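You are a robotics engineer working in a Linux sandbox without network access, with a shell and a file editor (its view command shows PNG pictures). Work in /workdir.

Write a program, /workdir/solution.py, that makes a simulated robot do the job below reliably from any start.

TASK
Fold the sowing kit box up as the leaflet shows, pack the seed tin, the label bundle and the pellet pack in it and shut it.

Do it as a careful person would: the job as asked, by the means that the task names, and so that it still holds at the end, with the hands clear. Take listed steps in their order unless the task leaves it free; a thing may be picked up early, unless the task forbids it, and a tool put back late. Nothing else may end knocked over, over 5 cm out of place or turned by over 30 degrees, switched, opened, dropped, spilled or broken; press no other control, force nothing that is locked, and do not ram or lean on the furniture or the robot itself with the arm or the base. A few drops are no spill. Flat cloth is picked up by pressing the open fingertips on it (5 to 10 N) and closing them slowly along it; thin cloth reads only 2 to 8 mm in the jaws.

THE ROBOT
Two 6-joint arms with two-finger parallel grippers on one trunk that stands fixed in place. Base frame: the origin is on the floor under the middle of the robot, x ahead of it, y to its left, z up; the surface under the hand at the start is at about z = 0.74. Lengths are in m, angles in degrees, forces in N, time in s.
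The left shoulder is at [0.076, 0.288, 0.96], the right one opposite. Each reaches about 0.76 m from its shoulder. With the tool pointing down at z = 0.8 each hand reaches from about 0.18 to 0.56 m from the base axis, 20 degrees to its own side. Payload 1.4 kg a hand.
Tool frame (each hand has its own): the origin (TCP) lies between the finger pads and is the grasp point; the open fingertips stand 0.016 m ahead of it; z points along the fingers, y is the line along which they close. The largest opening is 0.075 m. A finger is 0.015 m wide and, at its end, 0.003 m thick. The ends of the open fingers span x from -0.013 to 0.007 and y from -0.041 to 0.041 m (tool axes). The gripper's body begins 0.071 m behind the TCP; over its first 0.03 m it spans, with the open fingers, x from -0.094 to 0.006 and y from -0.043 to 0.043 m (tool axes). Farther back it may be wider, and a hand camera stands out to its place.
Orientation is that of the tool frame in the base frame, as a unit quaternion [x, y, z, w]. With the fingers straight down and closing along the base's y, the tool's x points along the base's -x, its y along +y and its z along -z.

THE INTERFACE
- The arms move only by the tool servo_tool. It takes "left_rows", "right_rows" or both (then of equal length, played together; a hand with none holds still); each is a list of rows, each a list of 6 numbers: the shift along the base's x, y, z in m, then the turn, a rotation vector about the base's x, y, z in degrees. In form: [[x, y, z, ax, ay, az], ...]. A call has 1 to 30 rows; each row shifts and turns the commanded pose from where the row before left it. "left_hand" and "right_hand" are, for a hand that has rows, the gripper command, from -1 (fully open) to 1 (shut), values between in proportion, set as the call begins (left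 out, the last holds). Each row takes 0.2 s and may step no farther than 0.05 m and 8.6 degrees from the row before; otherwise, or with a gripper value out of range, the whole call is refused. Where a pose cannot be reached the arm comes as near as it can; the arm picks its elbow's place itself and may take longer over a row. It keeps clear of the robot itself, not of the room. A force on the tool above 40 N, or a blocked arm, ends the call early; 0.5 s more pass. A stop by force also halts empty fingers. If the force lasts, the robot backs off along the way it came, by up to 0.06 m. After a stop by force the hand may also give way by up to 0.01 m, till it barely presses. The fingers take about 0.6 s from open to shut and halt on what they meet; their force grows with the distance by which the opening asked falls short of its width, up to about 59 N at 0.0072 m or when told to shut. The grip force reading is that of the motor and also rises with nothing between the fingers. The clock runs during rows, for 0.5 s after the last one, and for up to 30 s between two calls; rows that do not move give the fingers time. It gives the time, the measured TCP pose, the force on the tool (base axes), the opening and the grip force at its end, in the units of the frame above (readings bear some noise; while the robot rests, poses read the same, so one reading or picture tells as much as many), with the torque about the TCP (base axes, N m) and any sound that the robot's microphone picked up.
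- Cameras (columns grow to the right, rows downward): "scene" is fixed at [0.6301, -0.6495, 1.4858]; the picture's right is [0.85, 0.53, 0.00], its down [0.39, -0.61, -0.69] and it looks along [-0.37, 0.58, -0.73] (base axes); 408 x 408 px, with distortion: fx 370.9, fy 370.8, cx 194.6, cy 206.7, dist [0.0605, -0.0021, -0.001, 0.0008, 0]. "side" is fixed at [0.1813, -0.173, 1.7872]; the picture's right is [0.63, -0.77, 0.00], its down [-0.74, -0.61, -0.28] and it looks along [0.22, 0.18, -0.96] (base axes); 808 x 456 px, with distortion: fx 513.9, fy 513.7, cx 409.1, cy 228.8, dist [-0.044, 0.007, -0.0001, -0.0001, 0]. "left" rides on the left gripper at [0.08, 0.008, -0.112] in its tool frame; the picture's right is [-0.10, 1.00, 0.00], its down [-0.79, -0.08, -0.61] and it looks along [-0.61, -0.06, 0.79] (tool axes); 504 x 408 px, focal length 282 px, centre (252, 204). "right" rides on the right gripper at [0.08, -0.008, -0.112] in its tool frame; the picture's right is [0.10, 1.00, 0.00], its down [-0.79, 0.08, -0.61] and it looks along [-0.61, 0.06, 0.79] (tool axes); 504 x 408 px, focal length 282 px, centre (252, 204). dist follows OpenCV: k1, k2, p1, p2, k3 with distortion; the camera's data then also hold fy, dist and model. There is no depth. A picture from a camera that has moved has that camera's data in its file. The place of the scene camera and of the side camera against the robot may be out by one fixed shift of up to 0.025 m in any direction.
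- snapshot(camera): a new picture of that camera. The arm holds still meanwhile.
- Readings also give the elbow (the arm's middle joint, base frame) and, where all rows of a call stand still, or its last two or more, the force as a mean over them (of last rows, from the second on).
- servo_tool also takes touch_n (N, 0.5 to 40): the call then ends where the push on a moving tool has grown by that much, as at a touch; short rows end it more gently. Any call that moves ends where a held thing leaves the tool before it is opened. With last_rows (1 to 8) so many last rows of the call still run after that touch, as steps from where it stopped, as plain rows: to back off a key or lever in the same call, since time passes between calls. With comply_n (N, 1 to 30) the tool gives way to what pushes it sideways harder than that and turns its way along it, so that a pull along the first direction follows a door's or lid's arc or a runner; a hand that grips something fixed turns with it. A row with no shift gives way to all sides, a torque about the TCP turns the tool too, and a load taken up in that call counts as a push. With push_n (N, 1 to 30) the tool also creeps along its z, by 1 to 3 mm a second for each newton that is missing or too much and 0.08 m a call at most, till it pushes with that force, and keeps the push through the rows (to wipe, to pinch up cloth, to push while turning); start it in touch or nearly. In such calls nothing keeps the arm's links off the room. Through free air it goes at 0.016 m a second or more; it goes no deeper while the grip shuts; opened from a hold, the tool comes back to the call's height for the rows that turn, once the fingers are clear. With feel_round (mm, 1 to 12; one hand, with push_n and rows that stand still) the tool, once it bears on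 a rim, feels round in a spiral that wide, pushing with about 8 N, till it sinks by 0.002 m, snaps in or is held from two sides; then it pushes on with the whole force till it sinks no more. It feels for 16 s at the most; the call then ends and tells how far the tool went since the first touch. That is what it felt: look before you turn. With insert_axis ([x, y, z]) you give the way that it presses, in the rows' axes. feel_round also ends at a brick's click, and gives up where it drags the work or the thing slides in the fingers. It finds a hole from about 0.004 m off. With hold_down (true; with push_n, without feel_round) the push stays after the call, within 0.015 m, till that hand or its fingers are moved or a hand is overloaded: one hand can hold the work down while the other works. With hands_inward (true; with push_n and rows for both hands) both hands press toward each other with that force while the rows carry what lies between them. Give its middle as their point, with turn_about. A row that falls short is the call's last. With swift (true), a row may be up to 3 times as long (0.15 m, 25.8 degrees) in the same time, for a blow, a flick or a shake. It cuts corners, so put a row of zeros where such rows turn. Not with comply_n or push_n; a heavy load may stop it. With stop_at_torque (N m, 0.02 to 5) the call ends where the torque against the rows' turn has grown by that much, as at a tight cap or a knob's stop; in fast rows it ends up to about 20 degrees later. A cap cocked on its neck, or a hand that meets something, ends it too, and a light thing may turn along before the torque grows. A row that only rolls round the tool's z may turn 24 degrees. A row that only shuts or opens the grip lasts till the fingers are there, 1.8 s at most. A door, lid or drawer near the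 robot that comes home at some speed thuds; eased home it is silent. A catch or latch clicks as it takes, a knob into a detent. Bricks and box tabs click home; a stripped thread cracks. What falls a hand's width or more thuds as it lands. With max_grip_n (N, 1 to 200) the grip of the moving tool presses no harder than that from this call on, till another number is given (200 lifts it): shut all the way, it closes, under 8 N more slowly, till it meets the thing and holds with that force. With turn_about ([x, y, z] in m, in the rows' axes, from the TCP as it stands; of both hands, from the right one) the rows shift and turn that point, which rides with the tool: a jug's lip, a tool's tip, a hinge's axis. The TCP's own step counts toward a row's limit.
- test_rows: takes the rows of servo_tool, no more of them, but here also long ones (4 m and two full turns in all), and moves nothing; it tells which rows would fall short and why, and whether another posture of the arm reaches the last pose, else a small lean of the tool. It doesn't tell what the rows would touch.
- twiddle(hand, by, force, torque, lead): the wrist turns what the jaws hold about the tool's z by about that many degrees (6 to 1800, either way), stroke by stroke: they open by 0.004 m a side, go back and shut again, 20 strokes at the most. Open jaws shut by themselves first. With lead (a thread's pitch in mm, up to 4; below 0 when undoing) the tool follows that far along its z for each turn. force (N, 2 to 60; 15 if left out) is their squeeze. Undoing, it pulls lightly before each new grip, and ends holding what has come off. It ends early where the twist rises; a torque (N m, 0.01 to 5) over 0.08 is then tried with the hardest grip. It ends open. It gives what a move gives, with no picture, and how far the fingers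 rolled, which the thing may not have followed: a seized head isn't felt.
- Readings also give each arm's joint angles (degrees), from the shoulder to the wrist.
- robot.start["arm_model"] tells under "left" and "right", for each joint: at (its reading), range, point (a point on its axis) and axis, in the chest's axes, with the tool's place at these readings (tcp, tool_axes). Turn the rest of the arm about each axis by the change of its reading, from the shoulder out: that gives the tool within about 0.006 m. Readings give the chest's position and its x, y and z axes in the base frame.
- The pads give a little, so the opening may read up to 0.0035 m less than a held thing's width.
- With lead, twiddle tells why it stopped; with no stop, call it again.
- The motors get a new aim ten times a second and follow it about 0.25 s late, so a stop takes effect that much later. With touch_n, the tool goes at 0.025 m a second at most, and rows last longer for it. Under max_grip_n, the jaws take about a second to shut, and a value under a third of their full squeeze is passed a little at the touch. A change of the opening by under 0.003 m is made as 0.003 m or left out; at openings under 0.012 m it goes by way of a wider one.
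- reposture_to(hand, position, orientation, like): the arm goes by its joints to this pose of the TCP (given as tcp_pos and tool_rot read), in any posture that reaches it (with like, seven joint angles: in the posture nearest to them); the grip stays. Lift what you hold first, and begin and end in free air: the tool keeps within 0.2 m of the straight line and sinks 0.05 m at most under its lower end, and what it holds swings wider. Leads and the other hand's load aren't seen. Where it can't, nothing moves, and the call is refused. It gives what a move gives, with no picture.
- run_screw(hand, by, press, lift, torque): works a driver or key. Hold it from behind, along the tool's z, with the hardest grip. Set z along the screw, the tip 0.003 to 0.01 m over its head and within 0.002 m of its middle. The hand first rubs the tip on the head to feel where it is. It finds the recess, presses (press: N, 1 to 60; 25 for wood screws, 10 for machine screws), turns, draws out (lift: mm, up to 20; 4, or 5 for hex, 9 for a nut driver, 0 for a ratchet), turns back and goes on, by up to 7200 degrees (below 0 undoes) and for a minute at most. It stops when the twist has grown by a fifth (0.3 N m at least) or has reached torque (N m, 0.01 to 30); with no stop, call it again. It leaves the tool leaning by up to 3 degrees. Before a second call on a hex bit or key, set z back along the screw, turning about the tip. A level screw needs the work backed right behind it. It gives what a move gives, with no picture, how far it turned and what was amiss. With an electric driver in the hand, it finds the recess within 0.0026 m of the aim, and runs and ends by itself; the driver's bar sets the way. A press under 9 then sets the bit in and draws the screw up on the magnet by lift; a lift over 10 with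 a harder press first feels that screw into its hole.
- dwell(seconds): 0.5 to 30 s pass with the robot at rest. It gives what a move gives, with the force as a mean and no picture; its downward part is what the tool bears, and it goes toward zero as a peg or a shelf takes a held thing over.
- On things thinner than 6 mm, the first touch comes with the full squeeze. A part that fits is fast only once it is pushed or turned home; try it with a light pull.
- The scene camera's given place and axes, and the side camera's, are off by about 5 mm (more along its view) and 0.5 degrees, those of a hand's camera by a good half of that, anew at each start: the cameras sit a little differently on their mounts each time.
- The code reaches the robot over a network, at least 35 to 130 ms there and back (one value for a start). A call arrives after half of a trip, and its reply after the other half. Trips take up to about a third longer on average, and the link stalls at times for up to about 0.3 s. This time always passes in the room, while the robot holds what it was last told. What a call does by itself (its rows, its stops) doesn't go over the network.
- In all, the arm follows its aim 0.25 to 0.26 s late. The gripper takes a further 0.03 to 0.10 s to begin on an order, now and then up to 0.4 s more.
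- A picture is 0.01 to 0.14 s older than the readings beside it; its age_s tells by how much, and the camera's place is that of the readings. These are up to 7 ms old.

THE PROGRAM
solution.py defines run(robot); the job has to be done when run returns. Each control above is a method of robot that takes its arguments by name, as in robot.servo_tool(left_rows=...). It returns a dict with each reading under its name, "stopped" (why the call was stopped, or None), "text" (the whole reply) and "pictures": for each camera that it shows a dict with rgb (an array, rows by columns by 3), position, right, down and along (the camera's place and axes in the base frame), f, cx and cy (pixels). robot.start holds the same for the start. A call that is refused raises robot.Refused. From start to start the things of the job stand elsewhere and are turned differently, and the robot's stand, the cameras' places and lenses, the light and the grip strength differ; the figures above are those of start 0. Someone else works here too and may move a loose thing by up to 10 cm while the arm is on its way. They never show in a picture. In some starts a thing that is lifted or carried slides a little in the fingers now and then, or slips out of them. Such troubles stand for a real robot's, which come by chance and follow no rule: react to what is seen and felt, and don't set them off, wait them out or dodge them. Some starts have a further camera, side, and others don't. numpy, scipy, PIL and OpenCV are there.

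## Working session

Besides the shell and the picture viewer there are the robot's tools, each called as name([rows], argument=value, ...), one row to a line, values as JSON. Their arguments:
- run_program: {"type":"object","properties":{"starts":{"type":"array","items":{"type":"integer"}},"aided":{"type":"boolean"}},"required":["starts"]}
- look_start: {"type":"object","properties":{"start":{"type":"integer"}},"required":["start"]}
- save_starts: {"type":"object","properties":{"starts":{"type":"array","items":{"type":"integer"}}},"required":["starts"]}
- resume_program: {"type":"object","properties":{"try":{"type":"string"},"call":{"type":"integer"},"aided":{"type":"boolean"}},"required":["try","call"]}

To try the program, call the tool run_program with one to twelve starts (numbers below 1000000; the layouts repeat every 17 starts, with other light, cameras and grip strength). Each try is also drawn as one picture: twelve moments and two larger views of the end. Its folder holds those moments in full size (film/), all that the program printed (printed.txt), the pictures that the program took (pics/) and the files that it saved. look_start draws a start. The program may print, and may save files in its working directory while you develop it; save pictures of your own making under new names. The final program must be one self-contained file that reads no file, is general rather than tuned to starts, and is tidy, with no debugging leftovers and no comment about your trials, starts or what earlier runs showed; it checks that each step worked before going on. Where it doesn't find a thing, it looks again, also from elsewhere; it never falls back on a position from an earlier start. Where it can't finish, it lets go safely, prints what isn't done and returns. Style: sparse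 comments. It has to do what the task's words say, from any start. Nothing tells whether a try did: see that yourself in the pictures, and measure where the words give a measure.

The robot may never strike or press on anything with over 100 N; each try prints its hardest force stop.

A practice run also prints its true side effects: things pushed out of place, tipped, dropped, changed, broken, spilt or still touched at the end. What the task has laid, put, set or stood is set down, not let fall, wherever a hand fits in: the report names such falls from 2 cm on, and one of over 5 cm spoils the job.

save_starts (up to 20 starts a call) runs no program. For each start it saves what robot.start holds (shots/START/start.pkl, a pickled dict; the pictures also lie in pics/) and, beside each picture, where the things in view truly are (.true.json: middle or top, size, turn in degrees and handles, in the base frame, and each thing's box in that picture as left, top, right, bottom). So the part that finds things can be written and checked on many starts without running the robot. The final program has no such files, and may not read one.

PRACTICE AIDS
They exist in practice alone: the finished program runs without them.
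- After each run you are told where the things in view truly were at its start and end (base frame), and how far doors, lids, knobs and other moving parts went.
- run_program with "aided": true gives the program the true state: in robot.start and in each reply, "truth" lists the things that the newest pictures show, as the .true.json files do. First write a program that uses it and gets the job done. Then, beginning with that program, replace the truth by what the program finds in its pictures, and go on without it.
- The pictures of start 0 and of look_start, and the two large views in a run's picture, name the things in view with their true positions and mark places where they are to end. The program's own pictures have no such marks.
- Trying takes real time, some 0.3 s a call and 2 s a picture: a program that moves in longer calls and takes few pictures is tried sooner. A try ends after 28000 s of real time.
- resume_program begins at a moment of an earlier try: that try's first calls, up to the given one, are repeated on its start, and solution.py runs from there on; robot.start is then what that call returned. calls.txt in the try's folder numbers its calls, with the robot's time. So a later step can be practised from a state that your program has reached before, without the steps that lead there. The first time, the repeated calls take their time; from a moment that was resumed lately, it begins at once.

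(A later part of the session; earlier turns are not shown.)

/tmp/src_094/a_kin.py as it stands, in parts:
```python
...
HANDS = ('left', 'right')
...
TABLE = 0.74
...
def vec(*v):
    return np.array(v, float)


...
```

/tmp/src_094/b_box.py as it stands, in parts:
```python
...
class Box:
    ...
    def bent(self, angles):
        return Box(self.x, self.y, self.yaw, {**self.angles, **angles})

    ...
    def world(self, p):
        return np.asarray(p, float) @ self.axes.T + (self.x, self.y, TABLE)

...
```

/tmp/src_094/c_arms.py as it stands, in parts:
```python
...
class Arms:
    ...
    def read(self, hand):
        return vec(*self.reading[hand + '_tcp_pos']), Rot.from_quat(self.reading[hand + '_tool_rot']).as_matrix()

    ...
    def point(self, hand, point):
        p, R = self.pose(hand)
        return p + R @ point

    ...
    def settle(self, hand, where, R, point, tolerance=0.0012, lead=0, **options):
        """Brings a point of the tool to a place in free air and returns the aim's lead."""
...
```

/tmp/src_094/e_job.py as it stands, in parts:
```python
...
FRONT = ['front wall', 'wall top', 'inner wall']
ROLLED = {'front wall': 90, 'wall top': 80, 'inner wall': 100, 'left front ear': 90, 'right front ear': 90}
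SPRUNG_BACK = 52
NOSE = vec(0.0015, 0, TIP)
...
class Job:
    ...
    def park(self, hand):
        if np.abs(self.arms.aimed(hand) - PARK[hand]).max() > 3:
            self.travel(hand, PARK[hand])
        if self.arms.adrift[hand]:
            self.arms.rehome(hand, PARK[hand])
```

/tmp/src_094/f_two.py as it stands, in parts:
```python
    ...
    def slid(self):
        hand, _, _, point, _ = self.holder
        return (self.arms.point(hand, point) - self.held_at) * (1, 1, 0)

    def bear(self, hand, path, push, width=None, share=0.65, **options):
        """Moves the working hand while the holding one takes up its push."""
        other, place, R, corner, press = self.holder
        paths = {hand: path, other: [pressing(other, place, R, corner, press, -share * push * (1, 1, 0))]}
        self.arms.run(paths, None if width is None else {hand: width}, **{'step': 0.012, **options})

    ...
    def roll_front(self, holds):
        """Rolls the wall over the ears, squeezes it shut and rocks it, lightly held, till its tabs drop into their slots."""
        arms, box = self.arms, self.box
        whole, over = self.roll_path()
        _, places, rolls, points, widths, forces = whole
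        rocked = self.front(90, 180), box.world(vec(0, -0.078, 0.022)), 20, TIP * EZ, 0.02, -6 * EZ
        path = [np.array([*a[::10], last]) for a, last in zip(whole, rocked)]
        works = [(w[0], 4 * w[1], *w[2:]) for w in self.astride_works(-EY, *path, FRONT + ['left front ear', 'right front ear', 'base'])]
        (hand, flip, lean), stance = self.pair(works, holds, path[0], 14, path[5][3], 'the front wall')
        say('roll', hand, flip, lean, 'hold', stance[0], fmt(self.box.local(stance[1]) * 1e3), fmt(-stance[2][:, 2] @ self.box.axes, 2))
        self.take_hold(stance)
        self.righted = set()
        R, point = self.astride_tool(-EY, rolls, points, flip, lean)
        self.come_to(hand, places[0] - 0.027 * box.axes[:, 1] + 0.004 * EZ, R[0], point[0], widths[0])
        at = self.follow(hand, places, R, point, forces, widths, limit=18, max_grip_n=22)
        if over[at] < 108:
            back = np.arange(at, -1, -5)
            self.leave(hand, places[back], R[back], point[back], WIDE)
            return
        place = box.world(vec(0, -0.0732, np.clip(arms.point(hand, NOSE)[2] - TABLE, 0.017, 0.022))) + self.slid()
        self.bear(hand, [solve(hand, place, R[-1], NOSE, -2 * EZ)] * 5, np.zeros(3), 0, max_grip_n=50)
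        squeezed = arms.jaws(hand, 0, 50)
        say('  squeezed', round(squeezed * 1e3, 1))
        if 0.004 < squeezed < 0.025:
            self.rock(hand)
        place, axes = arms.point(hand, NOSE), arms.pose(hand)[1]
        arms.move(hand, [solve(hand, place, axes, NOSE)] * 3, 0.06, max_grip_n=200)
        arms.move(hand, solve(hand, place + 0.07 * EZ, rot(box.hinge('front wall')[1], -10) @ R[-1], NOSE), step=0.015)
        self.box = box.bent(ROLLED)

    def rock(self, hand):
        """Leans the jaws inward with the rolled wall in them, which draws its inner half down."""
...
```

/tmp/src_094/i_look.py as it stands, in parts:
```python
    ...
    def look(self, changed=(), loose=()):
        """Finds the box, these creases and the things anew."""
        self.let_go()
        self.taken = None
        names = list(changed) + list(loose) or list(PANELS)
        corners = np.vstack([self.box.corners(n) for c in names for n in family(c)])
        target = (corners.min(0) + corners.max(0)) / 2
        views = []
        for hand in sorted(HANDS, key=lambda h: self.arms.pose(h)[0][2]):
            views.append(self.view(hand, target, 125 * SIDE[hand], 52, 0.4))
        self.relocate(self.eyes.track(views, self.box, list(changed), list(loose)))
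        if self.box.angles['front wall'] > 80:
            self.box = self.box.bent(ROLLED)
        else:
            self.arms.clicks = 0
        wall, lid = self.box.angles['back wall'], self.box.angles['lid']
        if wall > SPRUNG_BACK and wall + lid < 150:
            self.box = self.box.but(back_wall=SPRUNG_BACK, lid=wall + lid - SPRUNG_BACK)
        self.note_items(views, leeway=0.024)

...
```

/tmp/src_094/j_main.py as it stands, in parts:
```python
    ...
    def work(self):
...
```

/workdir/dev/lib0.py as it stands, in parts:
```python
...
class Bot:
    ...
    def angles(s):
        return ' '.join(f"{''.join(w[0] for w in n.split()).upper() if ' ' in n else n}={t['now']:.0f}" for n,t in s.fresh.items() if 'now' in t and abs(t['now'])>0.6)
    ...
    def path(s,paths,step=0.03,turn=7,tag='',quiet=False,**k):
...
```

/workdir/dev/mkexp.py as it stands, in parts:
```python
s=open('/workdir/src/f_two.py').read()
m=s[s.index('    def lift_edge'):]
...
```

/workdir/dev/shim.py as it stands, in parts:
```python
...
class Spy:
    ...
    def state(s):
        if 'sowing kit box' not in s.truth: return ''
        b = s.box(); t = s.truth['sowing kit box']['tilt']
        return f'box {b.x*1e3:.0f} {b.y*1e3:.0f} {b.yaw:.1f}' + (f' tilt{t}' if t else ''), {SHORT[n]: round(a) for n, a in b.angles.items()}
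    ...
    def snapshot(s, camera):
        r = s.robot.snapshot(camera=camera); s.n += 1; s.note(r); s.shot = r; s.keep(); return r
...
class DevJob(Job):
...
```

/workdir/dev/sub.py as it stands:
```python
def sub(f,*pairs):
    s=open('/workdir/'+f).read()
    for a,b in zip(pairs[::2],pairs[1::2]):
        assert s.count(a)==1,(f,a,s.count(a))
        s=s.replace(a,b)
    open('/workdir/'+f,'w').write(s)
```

```bash
cd /workdir && W=220 ./seg 096 638 678; W=220 ./seg 096 745 786
```

```text
#639 R[10 -372 240] w0 f[-1 0 -1]
#640 L[5 58 74] w0 f[-1 0 0]  box 405 -10 -8.0
#641 L[6 58 16] w0 f[0 0 -1]
#642 L[1 61 6] w0 f[4 -1 -6] LBE=101 box 406 -10 -8.0
#643 L[-2 61 4] w0 f[-1 1 -11]
#644 R[0 -95 98] w75 f[0 -1 0]
#645 R[0 -93 39] w75 f[-1 0 0]
#646 L[-2 61 3] w0 f[1 0 -12] R[0 -69 35] w75 f[-1 1 0] FW=48 | err 0 0 [-1 2 -1] ff [0 0.5 0.0] felt [-0.1 1.1 -1.0]
#647 L[-3 60 4] w0 f[1 0 -11] R[1 -53 42] w75 f[3 1 -1] FW=68 LFE=89 LBE=100 RFE=89 | err 9 32 [-2 -7 -2] slid [-1 -1 0] ff [0 2.3 0.0] felt [0 1.8 -0.3]
#648 L[-2 58 4] w0 f[1 1 -11] R[1 -46 41] w57 f[-1 4 0] FW=90 LFE=90 RFE=90 | err 34 32 [-1 -6 -3] slid [0 -2 0] ff [0 4.7 -0.5] felt [-0.2 3.2 -0.9]
#649 L[-2 58 5] w0 f[0 -2 -11] R[1 -46 41] w57 f[-2 2 0] | err 34 32 [-1 -6 -2] slid [0 -3 0] ff [0 4.7 -0.5] felt [-0.3 2.4 -0.8]
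#650 L[-2 58 4] w0 f[2 -1 -12] R[1 -49 40] w57 f[2 3 0] FW=86 | err 34 33 [-1 -3 -1] slid [0 -2 0] ff [0 4.7 -0.5] felt [-0.4 2.1 -0.7]
#651 L[-2 59 4] w0 f[1 0 -12] R[1 -51 39] w53 f[0 2 -1] | err 35 34 [-1 -2 -2] slid [0 -2 0] ff [0 4.6 -0.5] felt [-0.5 2 -1.2]
#652 L[-2 59 4] w0 f[0 -1 -12] R[1 -55 37] w48 f[-1 2 -2] FW=82 WT=39 IW=74 LFE=89 RFE=89 | err 36 36 [-1 1 -1] slid [0 -2 0] ff [0 4.5 -0.6] felt [-0.6 2.6 -1.9]
#653 L[-2 58 4] w0 f[1 -2 -11] R[1 -60 34] w44 f[0 2 -2] FW=79 WT=20 IW=102 | err 38 38 [-1 2 -2] slid [0 -2 0] ff [0 4.2 -0.8] felt [-0.8 2.9 -2.9]
#654 L[-2 58 4] w0 f[0 -1 -11] R[1 -60 30] w41 f[-2 1 -4] WT=19 IW=109 | err 40 39 [-1 -2 -2] slid [0 -2 0] ff [0 4 -1.0] felt [-0.6 2.6 -3.6]
#655 L[-2 58 4] w0 f[0 -1 -10] R[1 -60 28] w40 f[-1 -1 -4] FW=81 WT=13 IW=115 | err 46 40 [-1 -2 -4] slid [0 -2 0] ff [0 3.4 -1.4] felt [-0.4 1.8 -5.4]
#656 L[-2 59 4] w0 f[1 -1 -11] R[1 -60 24] w38 f[0 2 -4] FW=84 WT=14 IW=119 LFE=90 RFE=90 | err 53 48 [-1 -2 -3] slid [0 -2 0] ff [0 3 -1.8] felt [-0.4 0.9 -6.3]
#657 L[5 57 10] w0 f[0 0 -1] R[-1 -64 8] w30 f[0 0 0] FW=87 WT=48 IW=105 LBE=99 box 406 -9 -8.0 stopped in row 1 (right hand): the held thing left the tool; the commanded pose is now the measured one
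#658 L[-2 58 4] w0 f[0 1 -11] R[-1 -64 7] w30 f[0 0 0] WT=49 IW=104 LBE=101 box 405 -9 -7.9 | err 60 60 [1 0 12] slid [-1 -2 0] ff [0 2.5 -2.2] felt [-0.4 -0.4 -1.3]
#659 L[-3 58 3] w0 f[0 0 -14] R[-1 -74 6] w8 f[1 -1 0] FW=90 WT=60 IW=120 box 406 -9 -7.9
#660 R[-1 -74 7] w8 f[0 -2 0]
#661 R[-1 -74 7] w8 f[0 -2 -1]
  squeezed 8.4
#662 R[-1 -74 7] w8 f[1 1 0]
#663 R[-1 -74 7] w8 f[0 -1 1]
#664 L[-3 58 3] w0 f[0 0 -14] R[-2 -73 7] w9 f[1 3 -3] IW=119 BW=1 box 406 -9 -7.9 tilt1
#665 L[-2 59 3] w0 f[2 -1 -16] R[-2 -72 12] w10 f[1 6 -7] WT=61 BW=3 LBE=102 box 406 -9 -7.3 tilt3
#666 L[-2 59 4] w0 f[0 -1 -14] R[-2 -73 14] w12 f[0 6 -9] FW=91 WT=62 IW=118 BW=4 LBE=103 box 406 -9 -7.1 tilt4
#667 L[-2 59 4] w0 f[2 -1 -16] R[-3 -74 17] w14 f[0 5 -10] BW=5 LBE=104 box 407 -9 -7.2 tilt5
#668 L[-2 58 4] w0 f[0 -1 -13] R[-3 -76 17] w17 f[-1 5 -12]  box 407 -8 -7.1 tilt5
#669 L[-2 59 4] w0 f[2 -1 -15] R[-3 -76 22] w18 f[2 7 -13] BW=7 LBE=105 box 407 -8 -7.1 tilt7
#670 R[-4 -76 25] w18 f[-5 0 -8]
#671 R[-2 -81 11] w25 f[0 1 -5] FW=90 WT=61 BW=0 LBE=101 box 406 -8 -7.1
#672 R[-3 -84 18] w60 f[0 0 -3] FW=88 WT=57 IW=105 RS=91
#673 R[-4 -82 79] w60 f[-2 -2 1] FW=52 WT=38 IW=71 LFE=89 RFE=88
#674 L[-8 62 69] w0 f[1 -1 0] LBE=98
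#675 L[-86 117 232] w0 f[0 0 0]
#677 R[-51 -129 237] w0 f[0 0 0]
LOOK #678 t1182 cpu3.2 box 405 -33 -7.2 err -1.2 -25.2 -0.2 FW=52(+38) WT=38(+42) IW=71(+29) LS=92(-5) LFE=89 LBE=98(-5) RS=91(+3) RFE=88(+2) RBE=93(-4)
STEP slide the box within reach 2
tow right [17 -7 7] [-0.00 -0.00 1.00]
#746 R[16 -373 240] w0 f[-1 0 -1]
#747 L[-2 58 70] w0 f[1 0 0]  box 403 -8 -8.9
#748 L[-1 59 9] w0 f[1 0 -1]
#749 L[2 57 12] w0 f[0 0 0]
#750 L[2 54 13] w0 f[1 -1 -1]
#751 L[-2 56 6] w0 f[0 -2 -4]
#752 L[-4 58 3] w0 f[0 0 -16]
#753 R[-7 -93 103] w75 f[1 0 0] WT=37
#754 R[-5 -92 44] w75 f[0 0 -1]
#755 L[-5 57 3] w0 f[-1 0 -16] R[-5 -68 40] w75 f[1 1 0] FW=51 LFE=89 RFE=89 | err 0 0 [0 2 -3] slid [0 -1 0] ff [0 0.5 0.0] felt [-0.4 1.3 -1.3]
#756 L[-4 57 4] w0 f[1 -1 -17] R[-5 -54 45] w75 f[3 3 -1] FW=70 | err 10 16 [1 -5 -2] slid [1 0 0] ff [0 2.5 0.0] felt [-0.1 2.4 -1.1]
#757 L[-4 56 4] w0 f[-1 -2 -14] R[-4 -39 48] w75 f[0 3 2] FW=90 LFE=90 RFE=90 | err 26 29 [0 -8 -1] slid [0 -1 0] ff [0 5 0.0] felt [0.1 3.2 -0.3]
#758 L[-4 56 4] w0 f[-1 -2 -16] R[-4 -44 46] w65 f[0 2 0] | err 32 31 [-1 -5 -2] slid [0 -2 0] ff [0 4.9 -0.3] felt [0.2 3 -1.1]
#759 L[-4 56 4] w0 f[0 -3 -18] R[-4 -49 42] w57 f[-1 1 -1] FW=87 | err 34 33 [0 -3 -2] slid [1 -2 0] ff [0 4.7 -0.5] felt [0 2.6 -1.4]
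#760 L[-4 56 4] w0 f[0 -1 -16] R[-4 -54 38] w54 f[1 2 -2] FW=82 LFE=89 RFE=89 | err 35 35 [0 0 0] slid [0 -1 0] ff [0 4.6 -0.5] felt [-0.1 2.3 -1.2]
#761 L[-4 56 4] w0 f[-1 -2 -15] R[-4 -59 36] w47 f[-2 1 -1] FW=79 WT=29 IW=87 | err 37 37 [0 2 -1] slid [0 -1 0] ff [0 4.4 -0.7] felt [-0.2 2.8 -2.2]
#762 L[-4 56 4] w0 f[1 -1 -16] R[-4 -62 31] w42 f[-2 1 -2] FW=78 WT=17 IW=108 | err 39 39 [0 2 0] slid [0 -1 0] ff [0 4.1 -0.9] felt [-0.2 3 -2.6]
#763 L[-4 56 4] w0 f[1 -2 -15] R[-5 -62 30] w41 f[0 2 -4] FW=79 WT=10 IW=115 | err 46 40 [0 0 -4] slid [0 -1 0] ff [0 3.4 -1.4] felt [-0.2 2.2 -4.6]
#764 L[-4 56 4] w0 f[0 -2 -16] R[-5 -62 28] w41 f[0 1 -5] FW=81 IW=117 | err 53 45 [0 0 -5] slid [0 -1 0] ff [0 3 -1.8] felt [-0.4 1.9 -6.4]
#765 L[1 53 9] w0 f[-1 1 0] R[-5 -64 8] w29 f[0 1 -1] FW=88 WT=44 IW=109 LFE=90 RFE=90 stopped in row 1 (right hand): the held thing left the tool; the commanded pose is now the measured one
#766 L[-3 56 4] w0 f[0 -2 -16] R[-5 -63 7] w29 f[1 1 0] WT=46 IW=107 | err 59 60 [1 0 14] slid [1 -2 0] ff [0 2.6 -2.2] felt [0.2 0.7 -1.3]
#767 L[-4 57 3] w0 f[0 -1 -14] R[-4 -74 7] w8 f[1 0 2] FW=91 WT=57 IW=122 box 403 -8 -8.7
#768 R[-3 -74 7] w8 f[1 0 2] WT=58
#769 R[-3 -74 6] w8 f[1 0 2]
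  squeezed 8.4
#770 R[-3 -74 6] w9 f[0 -1 1] IW=121
#771 R[-3 -74 6] w9 f[0 -1 1]
#772 L[-3 57 4] w0 f[1 -1 -16] R[-5 -73 7] w9 f[3 4 -4] WT=59 IW=120 BW=1 box 403 -8 -8.2 tilt1
#773 L[-3 57 4] w0 f[1 -2 -17] R[-4 -72 14] w9 f[3 5 -8] WT=60 BW=4 box 404 -8 -8.1 tilt4
#774 L[-4 57 5] w0 f[0 -1 -17] R[-4 -71 23] w9 f[6 8 -13] BW=8 box 405 -8 -7.8 tilt8
#775 L[-4 56 6] w0 f[2 -1 -18] R[-5 -71 30] w10 f[5 8 -15] BW=11 box 406 -7 -7.2 tilt11
#776 L[-4 56 6] w0 f[-1 -3 -16] R[-5 -70 33] w11 f[7 9 -17] BW=12 box 411 -6 -5.0 tilt12
#777 L[-4 56 4] w0 f[1 -4 -19] R[-3 -74 8] w19 f[-3 7 -13] WT=59 BW=1 box 427 5 3.1 tilt1
#778 R[-5 -75 11] w19 f[-1 5 -9] BW=2 box 425 6 1.9 tilt2 right hand out of reach, approached as far as the arm can: row 1 (row 1: joint 4 at its end (1 is at the shoulder); short by 0.009 m and 1.0 degrees)
#779 R[-7 -77 8] w24 f[4 4 -10] FW=90 WT=60 BW=0 box 425 6 1.8
#780 R[-3 -83 15] w60 f[0 2 -5] FW=89 WT=55 IW=109 box 425 7 1.9
#781 R[-4 -76 67] w60 f[-2 0 0] FW=52 WT=35 IW=72 LFE=89 RFE=89
#782 L[-8 61 69] w0 f[-1 1 1] RFE=88
#783 R[-87 -134 227] w0 f[-1 0 1]
#785 L[-87 115 233] w0 f[0 0 1]  box 425 7 2.0
LOOK #786 t1352 cpu2.9 box 428 -18 2.5 err 3.1 -25.5 0.5 FW=52(+38) WT=35(+45) IW=72(+28) LS=92(-5) LFE=89 LBE=97(-4) RS=92(-10) RFE=88 RBE=93
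STEP click the tabs home 1
```

```bash
cd /workdir && python - <<'P'
import sys; sys.path.insert(0,'dev')
from sub import sub
sub('src/f_two.py',
"""        place = box.world(vec(0, -0.0732, np.clip(arms.point(hand, NOSE)[2] - TABLE, 0.017, 0.022))) + self.slid()
        self.bear(""",
"""        place = arms.point(hand, NOSE)
        if place[2] < TABLE + 0.014:
            arms.settle(hand, np.r_[place[:2], TABLE + 0.021], R[-1], NOSE, 0.003)
        place = box.world(vec(0, -0.0732, np.clip(arms.point(hand, NOSE)[2] - TABLE, 0.017, 0.022))) + self.slid()
        self.bear(""",
"""        self.box = box.bent(ROLLED)

    def rock""",
"""        self.box = box.bent(ROLLED if arms.clicks else {'front wall': 52, **UNROLLED})

    def rock""")
sub('src/e_job.py', "ROLLED = {'front wall': 90,", "UNROLLED = {'wall top': 42, 'inner wall': 64}\nROLLED = {'front wall': 90,")
sub('src/i_look.py',
"""        else:
            self.arms.clicks = 0
""",
"""        else:
            self.arms.clicks = 0
            if self.box.angles['wall top'] + self.box.angles['inner wall'] > 150:
                self.box = self.box.bent(UNROLLED)
""")
P
sed -n '/def settle/,/def jaws/p' src/c_arms.py; sed -n 1,14p src/e_job.py; grep -n "^NOSE\|^TIP\|^LOWEST\|^UPRIGHT\|^INSIDE\|^FLOOR" src/*.py
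cat > /tmp/res.py <<'P'
OPT.update(until="lid wing", trust=False, limit=2)
def run(robot):
    job = DevJob(robot); arms = job.arms
    try:
        job.spy.truth = {}
        arms.aim = {h: arms.read(h) for h in HANDS}; job.spy.aim = dict(arms.aim); job.holder = None; arms.clicks = 0; job.righted = {'left side', 'right side'}
        for h in HANDS: job.spy.snapshot(h)
        job.spy.snapshot('scene')
        job.box = job.spy.box()
        say('TRUE', job.spy.state())
        for h in HANDS: arms.adrift[h] = 0.001; job.park(h)
        job.box = job.box.bent({'front wall': 52, 'right side': 90, **UNROLLED}); job.look(FRONT, ['left side', 'right side'])
        job.work(); say('DONE')
    except Stop: say('STOPPED')
    except Exception:
        import traceback; say('CRASH', traceback.format_exc())
P
./mk /tmp/res.py - 095_start130:562
```

```text
    def settle(self, hand, where, R, point, tolerance=0.0012, lead=0, **options):
        """Brings a point of the tool to a place in free air and returns the aim's lead."""
        for _ in range(5):
            self.move(hand, solve(hand, where + lead, R, point), step=0.015, **options)
            error = where - self.point(hand, point)
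            if np.linalg.norm(error * (1, 1, 0.4)) < tolerance:
                break
            lead = lead + 0.6 * error
        return lead


def solve(hand, where, R, point, force=None):
    """Joint angles that put a point of the tool somewhere, and press there with a force."""
    q = ik(hand, where - apply(R, point), R)[0]
    return q if force is None else q + np.degrees(apply(jacobian(hand, q, point), force) / STIFFNESS)


def most_press(hand, q, point):
    """The hardest push down that keeps the aim near enough to the tool for the arm not to count as blocked."""
    J = jacobian(hand, q, point)
    return 0.085 / np.linalg.norm((J * (J[..., 2] / STIFFNESS)[..., None]).sum(-2), axis=-1)


def pressing(hand, where, R, point, press, push=0):
    q = solve(hand, where, R, point)
    J = jacobian(hand, q, point)
    give = apply(J, push - np.minimum(press, most_press(hand, q, point))[..., None] * EZ) / STIFFNESS
    return q + np.degrees(give) / np.maximum(np.linalg.norm((J * give[..., None]).sum(-2), axis=-1, keepdims=True) / 0.087, 1)


PARK = {'left': vec(15, 0, 100, 60, 0, 0), 'right': vec(-15, 0, 100, 60, 0, 0)}
FRONT = ['front wall', 'wall top', 'inner wall']
UNROLLED = {'wall top': 42, 'inner wall': 64}
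ROLLED = {'front wall': 90, 'wall top': 80, 'inner wall': 100, 'left front ear': 90, 'right front ear': 90}
SPRUNG_BACK = 52
NOSE = vec(0.0015, 0, TIP)
CORNERS = np.array([NOSE + (x, y, 0) for x in (-0.0055, 0.0055) for y in (-0.003, 0.003)])
GRASP = vec(0, 0, 0.012)
GRIP = 18
SLIP = 0.26
# Ways to pinch a flat flap, tried in turn: added roll in degrees, grip, and how much farther in the inner finger is set.
LIFTS = [(0, 15, 0), (0.4, 15, 0.003), (-0.4, 17, 0.002), (0, 12, 0.004)]
src/a_kin.py:19:TIP = 0.016
src/e_job.py:8:NOSE = vec(0.0015, 0, TIP)
src/e_job.py:15:INSIDE = [(0, 0.04), (0.03, 0.04), (-0.03, 0.04), (0, 0.025), (0, 0.055)]
src/e_job.py:16:FLOOR = [(0, -0.015), (0, -0.03), (0, 0), (0.02, -0.02), (-0.02, -0.02)]
src/e_job.py:39:UPRIGHT = upright_axes()
src/e_job.py:40:LOWEST = CORNERS[np.argmin(UPRIGHT[:, 2] @ CORNERS.T, axis=1)]
```

resume_program(try="094_start130", call=577, aided=true)

```text
start 130: the program ran to its end; ended at 1265 s after 168 calls; force stops 0; side effects: none; picture: runs/097_start130/film.png
truly, at the start (base frame, m): sowing kit box middle [0.496, 0.133, 0.741], turned 13.0 degrees; seed tin middle [0.539, -0.292, 0.75], turned -161.0 degrees; sowing kit box inside top [0.496, 0.135, 0.743], turned 13.0 degrees; label bundle middle [0.597, -0.148, 0.749], turned 162.0 degrees; pellet pack middle [0.469, -0.144, 0.75], turned -174.0 degrees; sowing kit box left side middle [0.394, 0.109, 0.741], turned to -0.0 degrees (shut 90.0, open 0.0); sowing kit box left front ear middle [0.417, 0.01, 0.741], turned to -0.0 degrees (shut 90.0, open 0.0); sowing kit box left back ear middle [0.371, 0.207, 0.741], turned to 0.0 degrees (shut 90.0, open 0.0); sowing kit box front wall middle [0.519, 0.035, 0.741],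 turned to -0.0 degrees (shut 90.0, open 0.0); sowing kit box wall top middle [0.526, 0.009, 0.741], turned to -0.0 degrees (shut 90.0, open 0.0); sowing kit box back wall middle [0.474, 0.232, 0.741], turned to -0.0 degrees (shut 90.0, open 0.0); sowing kit box inner wall middle [0.532, -0.018, 0.741], turned to 0.0 degrees (shut 90.0, open 0.0); sowing kit box left lid wing middle [0.358, 0.306, 0.741], turned to 0.0 degrees (shut 90.0, open 0.0); sowing kit box lid middle [0.452, 0.325, 0.741], turned to 0.0 degrees (shut 90.0, open 0.0); sowing kit box right side middle [0.599, 0.157, 0.741], turned to -0.0 degrees (shut 90.0, open 0.0); sowing kit box right front ear middle [0.622, 0.058, 0.741], turned to -0.0 degrees (shut 90.0, open 0.0)
truly, at the end (base frame, m): sowing kit box middle [0.404, -0.044, 0.742], turned -6.0 degrees; seed tin middle [0.539, -0.292, 0.75], turned -161.0 degrees; sowing kit box inside top [0.404, -0.043, 0.743], turned -6.0 degrees; label bundle middle [0.423, -0.279, 0.749], turned -179.0 degrees; pellet pack middle [0.44, -0.358, 0.75], turned -180.0 degrees; sowing kit box inner wall middle [0.394, -0.133, 0.8], turned to 65.9 degrees (shut 90.0, open 0.0); sowing kit box wall top middle [0.392, -0.151, 0.783], turned to 25.1 degrees (shut 90.0, open 0.0); sowing kit box left back ear middle [0.357, 0.031, 0.765], turned to 96.8 degrees (shut 90.0, open 0.0); sowing kit box front wall middle [0.394, -0.135, 0.76], turned to 51.8 degrees (shut 90.0, open 0.0); sowing kit box right front ear middle [0.447, -0.123, 0.765], turned to 88.6 degrees (shut 90.0, open 0.0); sowing kit box right back ear middle [0.464, 0.021, 0.765], turned to 93.3 degrees (shut 90.0, open 0.0); sowing kit box left front ear middle [0.345, -0.113, 0.765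], turned to 88.6 degrees (shut 90.0, open 0.0); sowing kit box back wall middle [0.414, 0.056, 0.742], turned to -0.1 degrees (shut 90.0, open 0.0); sowing kit box lid middle [0.424, 0.151, 0.741], turned to 0.1 degrees (shut 90.0, open 0.0); sowing kit box left side middle [0.323, -0.036, 0.766], turned to 91.9 degrees (shut 90.0, open 0.0); sowing kit box left lid wing middle [0.329, 0.164, 0.742], turned to 0.3 degrees (shut 90.0, open 0.0)
truly, parts that move: sowing kit box left side turns from 90 (shut) to 0 (open) degrees: -0 at the start, -0 to 92 on the way, 91.9 at the end; sowing kit box left front ear turns from 90 (shut) to 0 (open) degrees: -0 at the start, -0 to 96.3 on the way, 88.6 at the end; sowing kit box left back ear turns from 90 (shut) to 0 (open) degrees: 0 at the start, 0 to 96.9 on the way, 96.8 at the end; sowing kit box front wall turns from 90 (shut) to 0 (open) degrees: -0 at the start, -0 to 88.3 on the way, 51.8 at the end; sowing kit box wall top turns from 90 (shut) to 0 (open) degrees: -0 at the start, -0 to 38.9 on the way, 25.1 at the end; sowing kit box back wall turns from 90 (shut) to 0 (open) degrees: -0 at the start, -0.1 to 2.8 on the way, -0.1 at the end; sowing kit box inner wall turns from 90 (shut) to 0 (open) degrees: 0 at the start, 0 to 110.9 on the way, 65.9 at the end; sowing kit box left lid wing turns from 90 (shut) to 0 (open) degrees: 0 at the start, 0 to 0.3 on the way, 0.3 at the end
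```

```bash
cd /workdir && W=220 ./oe 097 | tail -120
```

```text
#619 L[-5 148 2] w0 f[-3 0 -14] R[-84 -1 39] w0 f[5 -3 -5] | err 12 10 [3 -1 0] slid [-2 -2 0] ff [1.9 0 -0.5] felt [5.8 -0.5 -5.4]
#620 L[-6 147 3] w0 f[-3 2 -14] R[-84 -1 39] w0 f[6 -1 -5]  box 412 -44 -2.7 | err 12 10 [2 -1 0] slid [-3 -2 0] ff [1.9 0 -0.5] felt [6.6 -0.6 -6.0]
#621 L[-5 148 3] w0 f[-5 1 -14] R[-83 -1 38] w0 f[5 0 -5]  box 413 -44 -2.0 | err 12 12 [1 0 0] slid [-3 -2 0] ff [1.9 0 -0.5] felt [6.5 -0.6 -5.7]
#622 R[-107 -1 84] w0 f[1 2 0]  box 413 -44 -2.1
#623 L[-6 148 72] w0 f[0 0 1]
#624 L[-95 178 203] w0 f[-1 -1 0]  box 413 -44 -2.0
#626 R[-116 -126 236] w0 f[0 0 1]
LOOK #627 t1103 cpu1.2 box 416 -46 -2.2 err 2.5 -1.7 -0.2 FW=52 WT=26(+5) IW=66(-4) LS=92 LFE=89 LBE=97 RS=92(+3) RFE=89 RBE=93
STEP push the right side upright 1
right side right 225.0 15.0 0.0 0.0 hold left [-0.0 100.0 3.0] [0.00 0.26 0.97]
   contact [21 15 6] [11 7 5]
#628 R[-40 -338 240] w0 f[-1 0 0]  box 413 -44 -2.1
#629 L[0 93 74] w0 f[2 0 0]
#630 L[2 94 15] w0 f[2 -1 -1]
#631 L[-1 96 5] w0 f[1 -1 -3]
#632 L[-1 98 2] w0 f[0 0 -14]
#633 R[119 -3 86] w0 f[0 1 0]
#634 R[117 -4 39] w0 f[1 0 0]  box 413 -44 -2.0
#635 L[-1 98 2] w0 f[-1 1 -13] R[101 -4 34] w0 f[-2 -1 0] | err 0 0 [-2 2 3] ff [0.2 0 0] felt [0.2 0.1 0.7]
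#636 L[-1 98 2] w0 f[0 0 -14] R[91 -1 37] w0 f[-3 0 0] | err 5 5 [0 0 1] ff [-0.4 0 0] felt [-0.5 -0.1 1.0]
#637 L[-1 98 2] w0 f[2 0 -12] R[90 0 39] w0 f[-5 0 1] BW=1 box 413 -44 -2.1 tilt1 | err 9 8 [-6 -1 0] slid [0 1 0] ff [-1 0 -0.2] felt [-2.4 -0.5 1.6]
#638 L[0 99 2] w0 f[3 0 -14] R[88 -1 39] w0 f[-7 -2 1] | err 12 10 [-8 0 -1] slid [0 1 0] ff [-1.6 0 -0.4] felt [-3.8 -0.5 1.5]
#639 L[0 99 2] w0 f[4 0 -12] R[88 0 40] w0 f[-1 1 0] BW=2 box 411 -44 -3.0 tilt2 | err 12 10 [-5 1 -1] slid [1 2 0] ff [-1.6 0 -0.4] felt [-4.1 -0.4 1.3]
#640 L[0 99 2] w0 f[3 0 -13] R[87 1 40] w0 f[-4 1 1] BW=3 box 411 -44 -3.2 tilt3 | err 12 10 [-5 0 -2] slid [1 1 0] ff [-1.6 0 -0.4] felt [-4.3 0 0.8]
#641 L[1 99 2] w0 f[3 -1 -13] R[88 1 40] w0 f[-7 0 0] BW=2 box 410 -44 -3.3 tilt2 | err 12 10 [-4 1 -2] slid [1 1 0] ff [-1.6 0 -0.4] felt [-4.5 0.3 0.5]
#642 L[0 99 2] w0 f[1 0 -13] R[87 1 39] w0 f[-4 1 0]  box 409 -44 -3.9 tilt2 | err 12 11 [-3 1 -1] slid [0 1 0] ff [-1.6 0 -0.4] felt [-4.8 0.5 0.3]
#643 L[0 99 3] w0 f[2 0 -14] R[87 1 39] w0 f[-6 1 1]  box 409 -44 -4.0 tilt2 | err 12 11 [-2 2 -1] slid [1 1 0] ff [-1.6 0 -0.4] felt [-5 0.8 0.2]
#644 L[0 99 2] w0 f[3 -1 -12] R[87 1 39] w0 f[-5 1 0]  box 409 -44 -4.1 tilt2 | err 12 11 [-2 1 -1] slid [0 1 0] ff [-1.6 0 -0.4] felt [-5.3 1 0.0]
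#645 L[0 99 3] w0 f[3 0 -14] R[86 2 39] w0 f[-5 3 -1]  box 408 -44 -4.8 tilt2 | err 12 11 [-1 2 -1] slid [0 1 0] ff [-1.6 0 -0.4] felt [-5.3 1.2 -0.2]
#646 L[-1 99 2] w0 f[3 -1 -14] R[86 2 39] w0 f[-6 2 -1] | err 12 11 [-1 2 -1] slid [0 1 0] ff [-1.6 0 -0.4] felt [-5.4 1.5 -0.4]
#647 R[111 3 80] w0 f[4 1 0] BW=0 box 408 -44 -4.8
#648 L[-2 99 70] w0 f[0 0 0]
#649 L[-14 118 236] w0 f[1 1 0]
#651 R[7 -128 236] w0 f[-1 0 0]  box 408 -44 -4.9
LOOK #652 t1139 cpu1.1 box 409 -44 -4.7 err 0.7 0.4 0.2 FW=52 WT=26(+5) IW=66(-4) LS=92 LFE=89 LBE=97 RS=92 RFE=89(+5) RBE=93
STEP roll the front wall over the ears 2
roll right -1 0 hold left [-0.0 55.0 3.0] [-0.51 0.43 0.74]
#653 R[-16 -336 240] w0 f[-1 0 -1]  box 408 -44 -4.8
#654 L[7 59 74] w0 f[0 0 0]
#655 L[8 58 15] w0 f[0 1 -1]
#656 L[5 61 4] w0 f[1 -1 -4]  box 408 -45 -4.8
#657 L[3 63 2] w0 f[0 1 -10]
#658 R[1 -96 109] w75 f[1 0 1]
#659 R[2 -96 51] w75 f[0 0 -1]
#660 L[2 63 2] w0 f[-1 1 -9] R[1 -68 47] w75 f[0 0 0] | err 0 1 [-1 0 -1] slid [-1 0 0] ff [0 0.5 0.0] felt [-0.2 0.7 -0.5]
#661 L[3 63 2] w0 f[-1 0 -8] R[0 -56 51] w75 f[1 2 0] FW=67 | err 12 17 [0 -4 0] ff [0 3 0.0] felt [-0.2 1.4 0.3]
#662 L[2 61 2] w0 f[1 1 -9] R[0 -41 57] w75 f[-1 2 0] FW=88 BW=1 LFE=90 RFE=90 box 408 -45 -4.8 tilt1 | err 28 29 [-1 -8 -3] slid [-1 -2 0] ff [0 5 0.0] felt [-0.1 2.2 0.7]
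#663 L[3 62 2] w0 f[0 -1 -10] R[0 -51 52] w65 f[-1 1 0] FW=83 BW=0 LFE=89 RFE=89 box 408 -45 -4.8 | err 32 32 [0 -2 1] slid [0 -2 0] ff [0 4.9 -0.8] felt [0 1.6 1.0]
#664 L[2 61 2] w0 f[0 1 -9] R[0 -57 49] w57 f[-1 0 0] FW=79 | err 35 35 [-1 -1 -1] slid [-1 -2 0] ff [0 4.6 -1.6] felt [0 1.5 -0.3]
#665 L[2 61 2] w0 f[0 0 -10] R[0 -66 42] w48 f[-3 2 -1] FW=67 WT=12 IW=89 | err 38 39 [-1 5 1] slid [-1 -2 0] ff [0 4.3 -2.2] felt [-0.2 2.5 -1.2]
#666 L[2 61 2] w0 f[0 -1 -10] R[-1 -70 37] w47 f[0 3 -4] FW=65 IW=98 | err 44 42 [0 6 -2] slid [-1 -2 0] ff [0 3.6 -3.3] felt [-0.3 3.4 -4.0]
#667 L[3 61 2] w0 f[-1 -1 -9] R[0 -73 32] w46 f[0 4 -6] FW=60 WT=20 IW=100 | err 49 48 [0 10 -2] slid [-1 -2 0] ff [0 3.2 -3.9] felt [-0.7 4.9 -6.0]
#668 L[3 60 3] w0 f[0 -2 -9] R[-1 -72 31] w46 f[0 5 -13] FW=62 WT=22 LFE=90 RFE=90 | err 54 50 [1 8 -6] slid [-1 -3 0] ff [0 2.9 -4.4] felt [-0.6 5.8 -9.8]
#669 L[3 60 3] w0 f[0 -2 -9] R[-1 -71 30] w46 f[0 8 -16] FW=63 WT=20 IW=101 | err 56 52 [1 7 -7] slid [-1 -3 0] ff [0 2.8 -4.5] felt [-0.5 6.6 -13.0]
#670 L[3 60 3] w0 f[1 -5 -9] R[-1 -71 29] w47 f[2 8 -15] FW=64 | err 58 53 [1 5 -8] slid [-1 -3 0] ff [0 2.6 -4.3] felt [-0.5 7.6 -15.9]
#671 L[3 60 3] w0 f[0 -4 -10] R[-1 -70 27] w47 f[1 9 -17] WT=22 IW=99 | err 59 55 [1 5 -7] slid [0 -4 0] ff [0 2.6 -4.2] felt [-0.6 8.7 -18.4]
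#672 L[3 60 3] w0 f[1 -5 -9] R[-1 -70 27] w46 f[0 7 -19] WT=23 | err 59 55 [1 4 -7] slid [-1 -4 0] ff [0 2.6 -4.2] felt [-0.6 8.7 -18.3]
#673 L[3 63 1] w0 f[-1 1 -9] R[1 -76 29] w46 f[0 0 -6] WT=21 IW=101 LFE=89 RFE=89
#674 R[1 -76 29] w46 f[0 0 -5]
#675 R[1 -77 29] w46 f[-1 -1 -6]  box 408 -44 -4.8
  squeezed 45.8
#676 R[0 -77 29] w60 f[-1 -1 -1] FW=55 WT=24 IW=66
#677 R[0 -77 95] w60 f[2 1 0] FW=52 WT=25
#678 L[1 64 71] w0 f[-1 0 2]
#679 L[-72 103 242] w0 f[-2 0 -1]
#681 R[-54 -145 246] w0 f[-1 -1 0]  box 408 -44 -4.7
LOOK #682 t1186 cpu2.9 box 408 -44 -4.8 err 0.0 -0.3 -0.1 FW=52 WT=25(+7) IW=66(-6) LS=92 LFE=89 LBE=97 RS=92(+2) RFE=89(+5) RBE=93
STEP push the left side upright 2
left side right 45.0 0.0 90.0 0.0 hold left [-0.0 150.0 3.0] [0.00 0.50 0.87]
   contact [21 17 10] [11 6 3]
#683 R[-15 -338 242] w0 f[-1 0 0]  box 408 -44 -4.8
#684 L[-5 146 76] w0 f[0 0 0]
#685 L[-3 146 13] w0 f[0 2 0]
#686 L[-6 149 4] w0 f[-1 -1 -4]
#687 L[-7 152 1] w0 f[-2 1 -12]
#688 R[-113 -1 87] w0 f[1 0 -1]  box 408 -44 -4.7
#689 R[-113 1 37] w0 f[1 1 0]
#690 L[-7 151 1] w0 f[1 0 -13] R[-97 0 37] w0 f[2 1 0] | err 0 0 [0 0 0] ff [0 0 0] felt [-0.1 -0.1 0]
#691 L[-7 151 1] w0 f[1 -1 -12] R[-85 1 40] w0 f[-1 -2 0] | err 5 5 [-3 -1 -1] ff [0.6 0 0] felt [0.1 0 -0.6]
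#692 L[-7 151 1] w0 f[0 0 -14] R[-83 0 39] w0 f[1 0 0] | err 8 8 [0 -2 0] slid [-1 -1 0] ff [1 0 -0.1] felt [0.5 -0.3 -0.6]
#693 L[-7 151 1] w0 f[0 1 -12] R[-82 0 39] w0 f[3 0 -2] | err 12 9 [7 0 -1] ff [1.6 0 -0.4] felt [2.1 -0.5 -1.9]
#694 L[-7 151 1] w0 f[-3 -1 -13] R[-82 0 39] w0 f[4 0 -2] | err 12 10 [6 0 -1] slid [-1 -1 0] ff [1.6 0 -0.4] felt [3 -0.7 -2.5]
#695 L[-7 151 1] w0 f[-1 1 -13] R[-81 0 39] w0 f[5 -1 -2]  box 408 -44 -4.2 | err 12 11 [4 0 -1] slid [-2 -1 0] ff [1.6 0 -0.4] felt [4 -0.8 -3.3]
#696 L[-8 151 1] w0 f[-1 1 -13] R[-81 0 39] w0 f[5 -2 -5] | err 12 11 [3 0 -1] slid [-3 -1 0] ff [1.6 0 -0.4] felt [4.7 -1 -3.9]
#697 L[-7 151 1] w0 f[-2 2 -12] R[-81 0 39] w0 f[4 -1 -6]  box 408 -44 -4.1 | err 12 11 [3 0 -1] slid [-3 -1 0] ff [1.6 0 -0.4] felt [5.2 -1.4 -4.2]
#698 L[-9 151 1] w0 f[-3 1 -12] R[-82 0 39] w0 f[6 -1 -4]  box 409 -44 -4.1 | err 12 11 [2 0 -1] slid [-3 -1 0] ff [1.6 0 -0.4] felt [5.6 -1.5 -4.7]
#699 L[-9 151 1] w0 f[-4 2 -14] R[-82 -1 39] w0 f[5 -1 -5]  box 410 -44 -3.9 | err 12 11 [1 1 -1] slid [-3 -1 0] ff [1.6 0 -0.4] felt [5.6 -1.4 -5.0]
#700 L[-9 150 1] w0 f[-3 2 -13] R[-82 -1 39] w0 f[5 -1 -6]  box 410 -44 -3.8 | err 12 11 [1 0 -1] slid [-3 -1 0] ff [1.6 0 -0.4] felt [5.6 -1.4 -5.3]
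#701 L[-10 150 1] w0 f[-3 1 -12] R[-82 -1 38] w0 f[6 -1 -6] | err 12 12 [1 0 -1] slid [-4 -2 0] ff [1.6 0 -0.4] felt [5.6 -1.3 -5.7]
#702 R[-108 0 84] w0 f[0 1 0]
#703 L[-10 150 71] w0 f[-1 0 1]
#704 L[-58 189 191] w0 f[1 0 -1]  box 410 -44 -3.9
#706 R[-113 -130 238] w0 f[0 0 0]
LOOK #707 t1226 cpu1.2 box 409 -44 -3.9 err -0.7 0.1 -0.1 FW=52 WT=25(+7) IW=66(-6) LS=92(-4) LFE=89(+6) LBE=97 RS=92(+2) RFE=89(+5) RBE=93
STEP push the right side upright 2
right side right 270.0 15.0 90.0 0.0 hold left [0.0 150.0 3.0] [-0.00 -0.00 1.00]
   contact [21 17 11] [11 6 3]
#708 R[-27 -338 243] w0 f[1 -1 0]
#709 L[-4 148 71] w0 f[-2 0 0]
#710 L[-3 147 13] w0 f[-1 0 1]
#711 L[-6 149 3] w0 f[2 -2 -4]
#712 L[-6 151 1] w0 f[-1 1 -13]
#713 R[113 0 88] w0 f[-1 -1 0]  box 410 -44 -4.0
#714 R[113 0 40] w0 f[2 2 -1]
#715 L[-7 151 1] w0 f[0 0 -13] R[96 -2 34] w0 f[-3 -1 0] | err 0 0 [0 2 2] ff [0.2 0 0] felt [0 0 0.7]
#716 L[-7 150 1] w0 f[0 1 -14] R[93 0 37] w0 f[-3 -2 1] | err 1 2 [1 -1 0] slid [-1 -1 0] ff [0.1 0 0] felt [0 0 0.6]
#717 L[-7 150 1] w0 f[0 0 -13] R[88 -2 37] w0 f[-3 -1 0] | err 3 4 [2 2 1] slid [-1 -1 0] ff [-0.2 0 0.0] felt [-0.1 0.1 0.7]
#718 L[-7 151 1] w0 f[0 -1 -13] R[86 -1 38] w0 f[-5 -2 0] | err 9 5 [-7 0 1] slid [-1 -1 0] ff [-0.9 0 -0.2] felt [-2.2 -0.2 1.5]
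#719 L[-7 151 1] w0 f[2 0 -14] R[85 0 40] w0 f[-4 1 1] L=2 box 410 -44 -4.0 tilt2 | err 10 6 [-7 0 -2] ff [-1.1 0 -0.2] felt [-2.9 -0.3 1.3]
#720 L[-5 152 1] w0 f[1 0 -14] R[85 1 41] w0 f[-4 1 0]  box 409 -44 -4.1 tilt2 | err 11 7 [-7 0 -3] slid [1 0 0] ff [-1.2 0 -0.3] felt [-3.6 -0.2 0.8]
#721 L[-4 152 2] w0 f[3 1 -13] R[84 0 39] w0 f[-1 1 0] BW=1 L=1 box 406 -44 -4.9 tilt2 | err 12 10 [-5 2 -1] slid [1 0 0] ff [-1.4 0 -0.4] felt [-4 0.1 0.6]
#722 L[-6 151 2] w0 f[3 -2 -14] R[84 0 38] w0 f[-5 0 0] L=0 box 406 -44 -5.2 tilt2 | err 12 11 [-5 1 0] slid [0 -1 0] ff [-1.4 0 -0.4] felt [-4.5 0.4 0.6]
#723 L[-6 151 2] w0 f[2 0 -15] R[83 0 38] w0 f[-6 1 1]  box 404 -44 -5.9 tilt2 | err 12 11 [-2 2 -1] ff [-1.4 0 -0.4] felt [-4.6 0.9 0.4]
#724 L[-4 152 2] w0 f[4 -1 -13] R[84 1 38] w0 f[-5 2 1]  box 403 -44 -5.9 tilt1 | err 12 12 [-2 3 0] ff [-1.4 0 -0.4] felt [-5.1 1.2 0.5]
#725 R[110 5 83] w0 f[3 1 1] BW=0 box 403 -44 -5.9
#726 L[-6 152 69] w0 f[-1 0 1]  box 404 -44 -5.9
#727 L[-18 118 234] w0 f[-2 0 0]
#729 R[5 -130 237] w0 f[1 0 0]  box 404 -44 -5.8
LOOK #730 t1265 cpu1.1 box 404 -44 -6.2 err 0.4 -0.5 -0.4 FW=52 WT=25(+7) IW=66(-6) LS=92(-4) LFE=89(+6) LBE=97 RS=92 RFE=89(+3) RBE=93
STOPPED
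```

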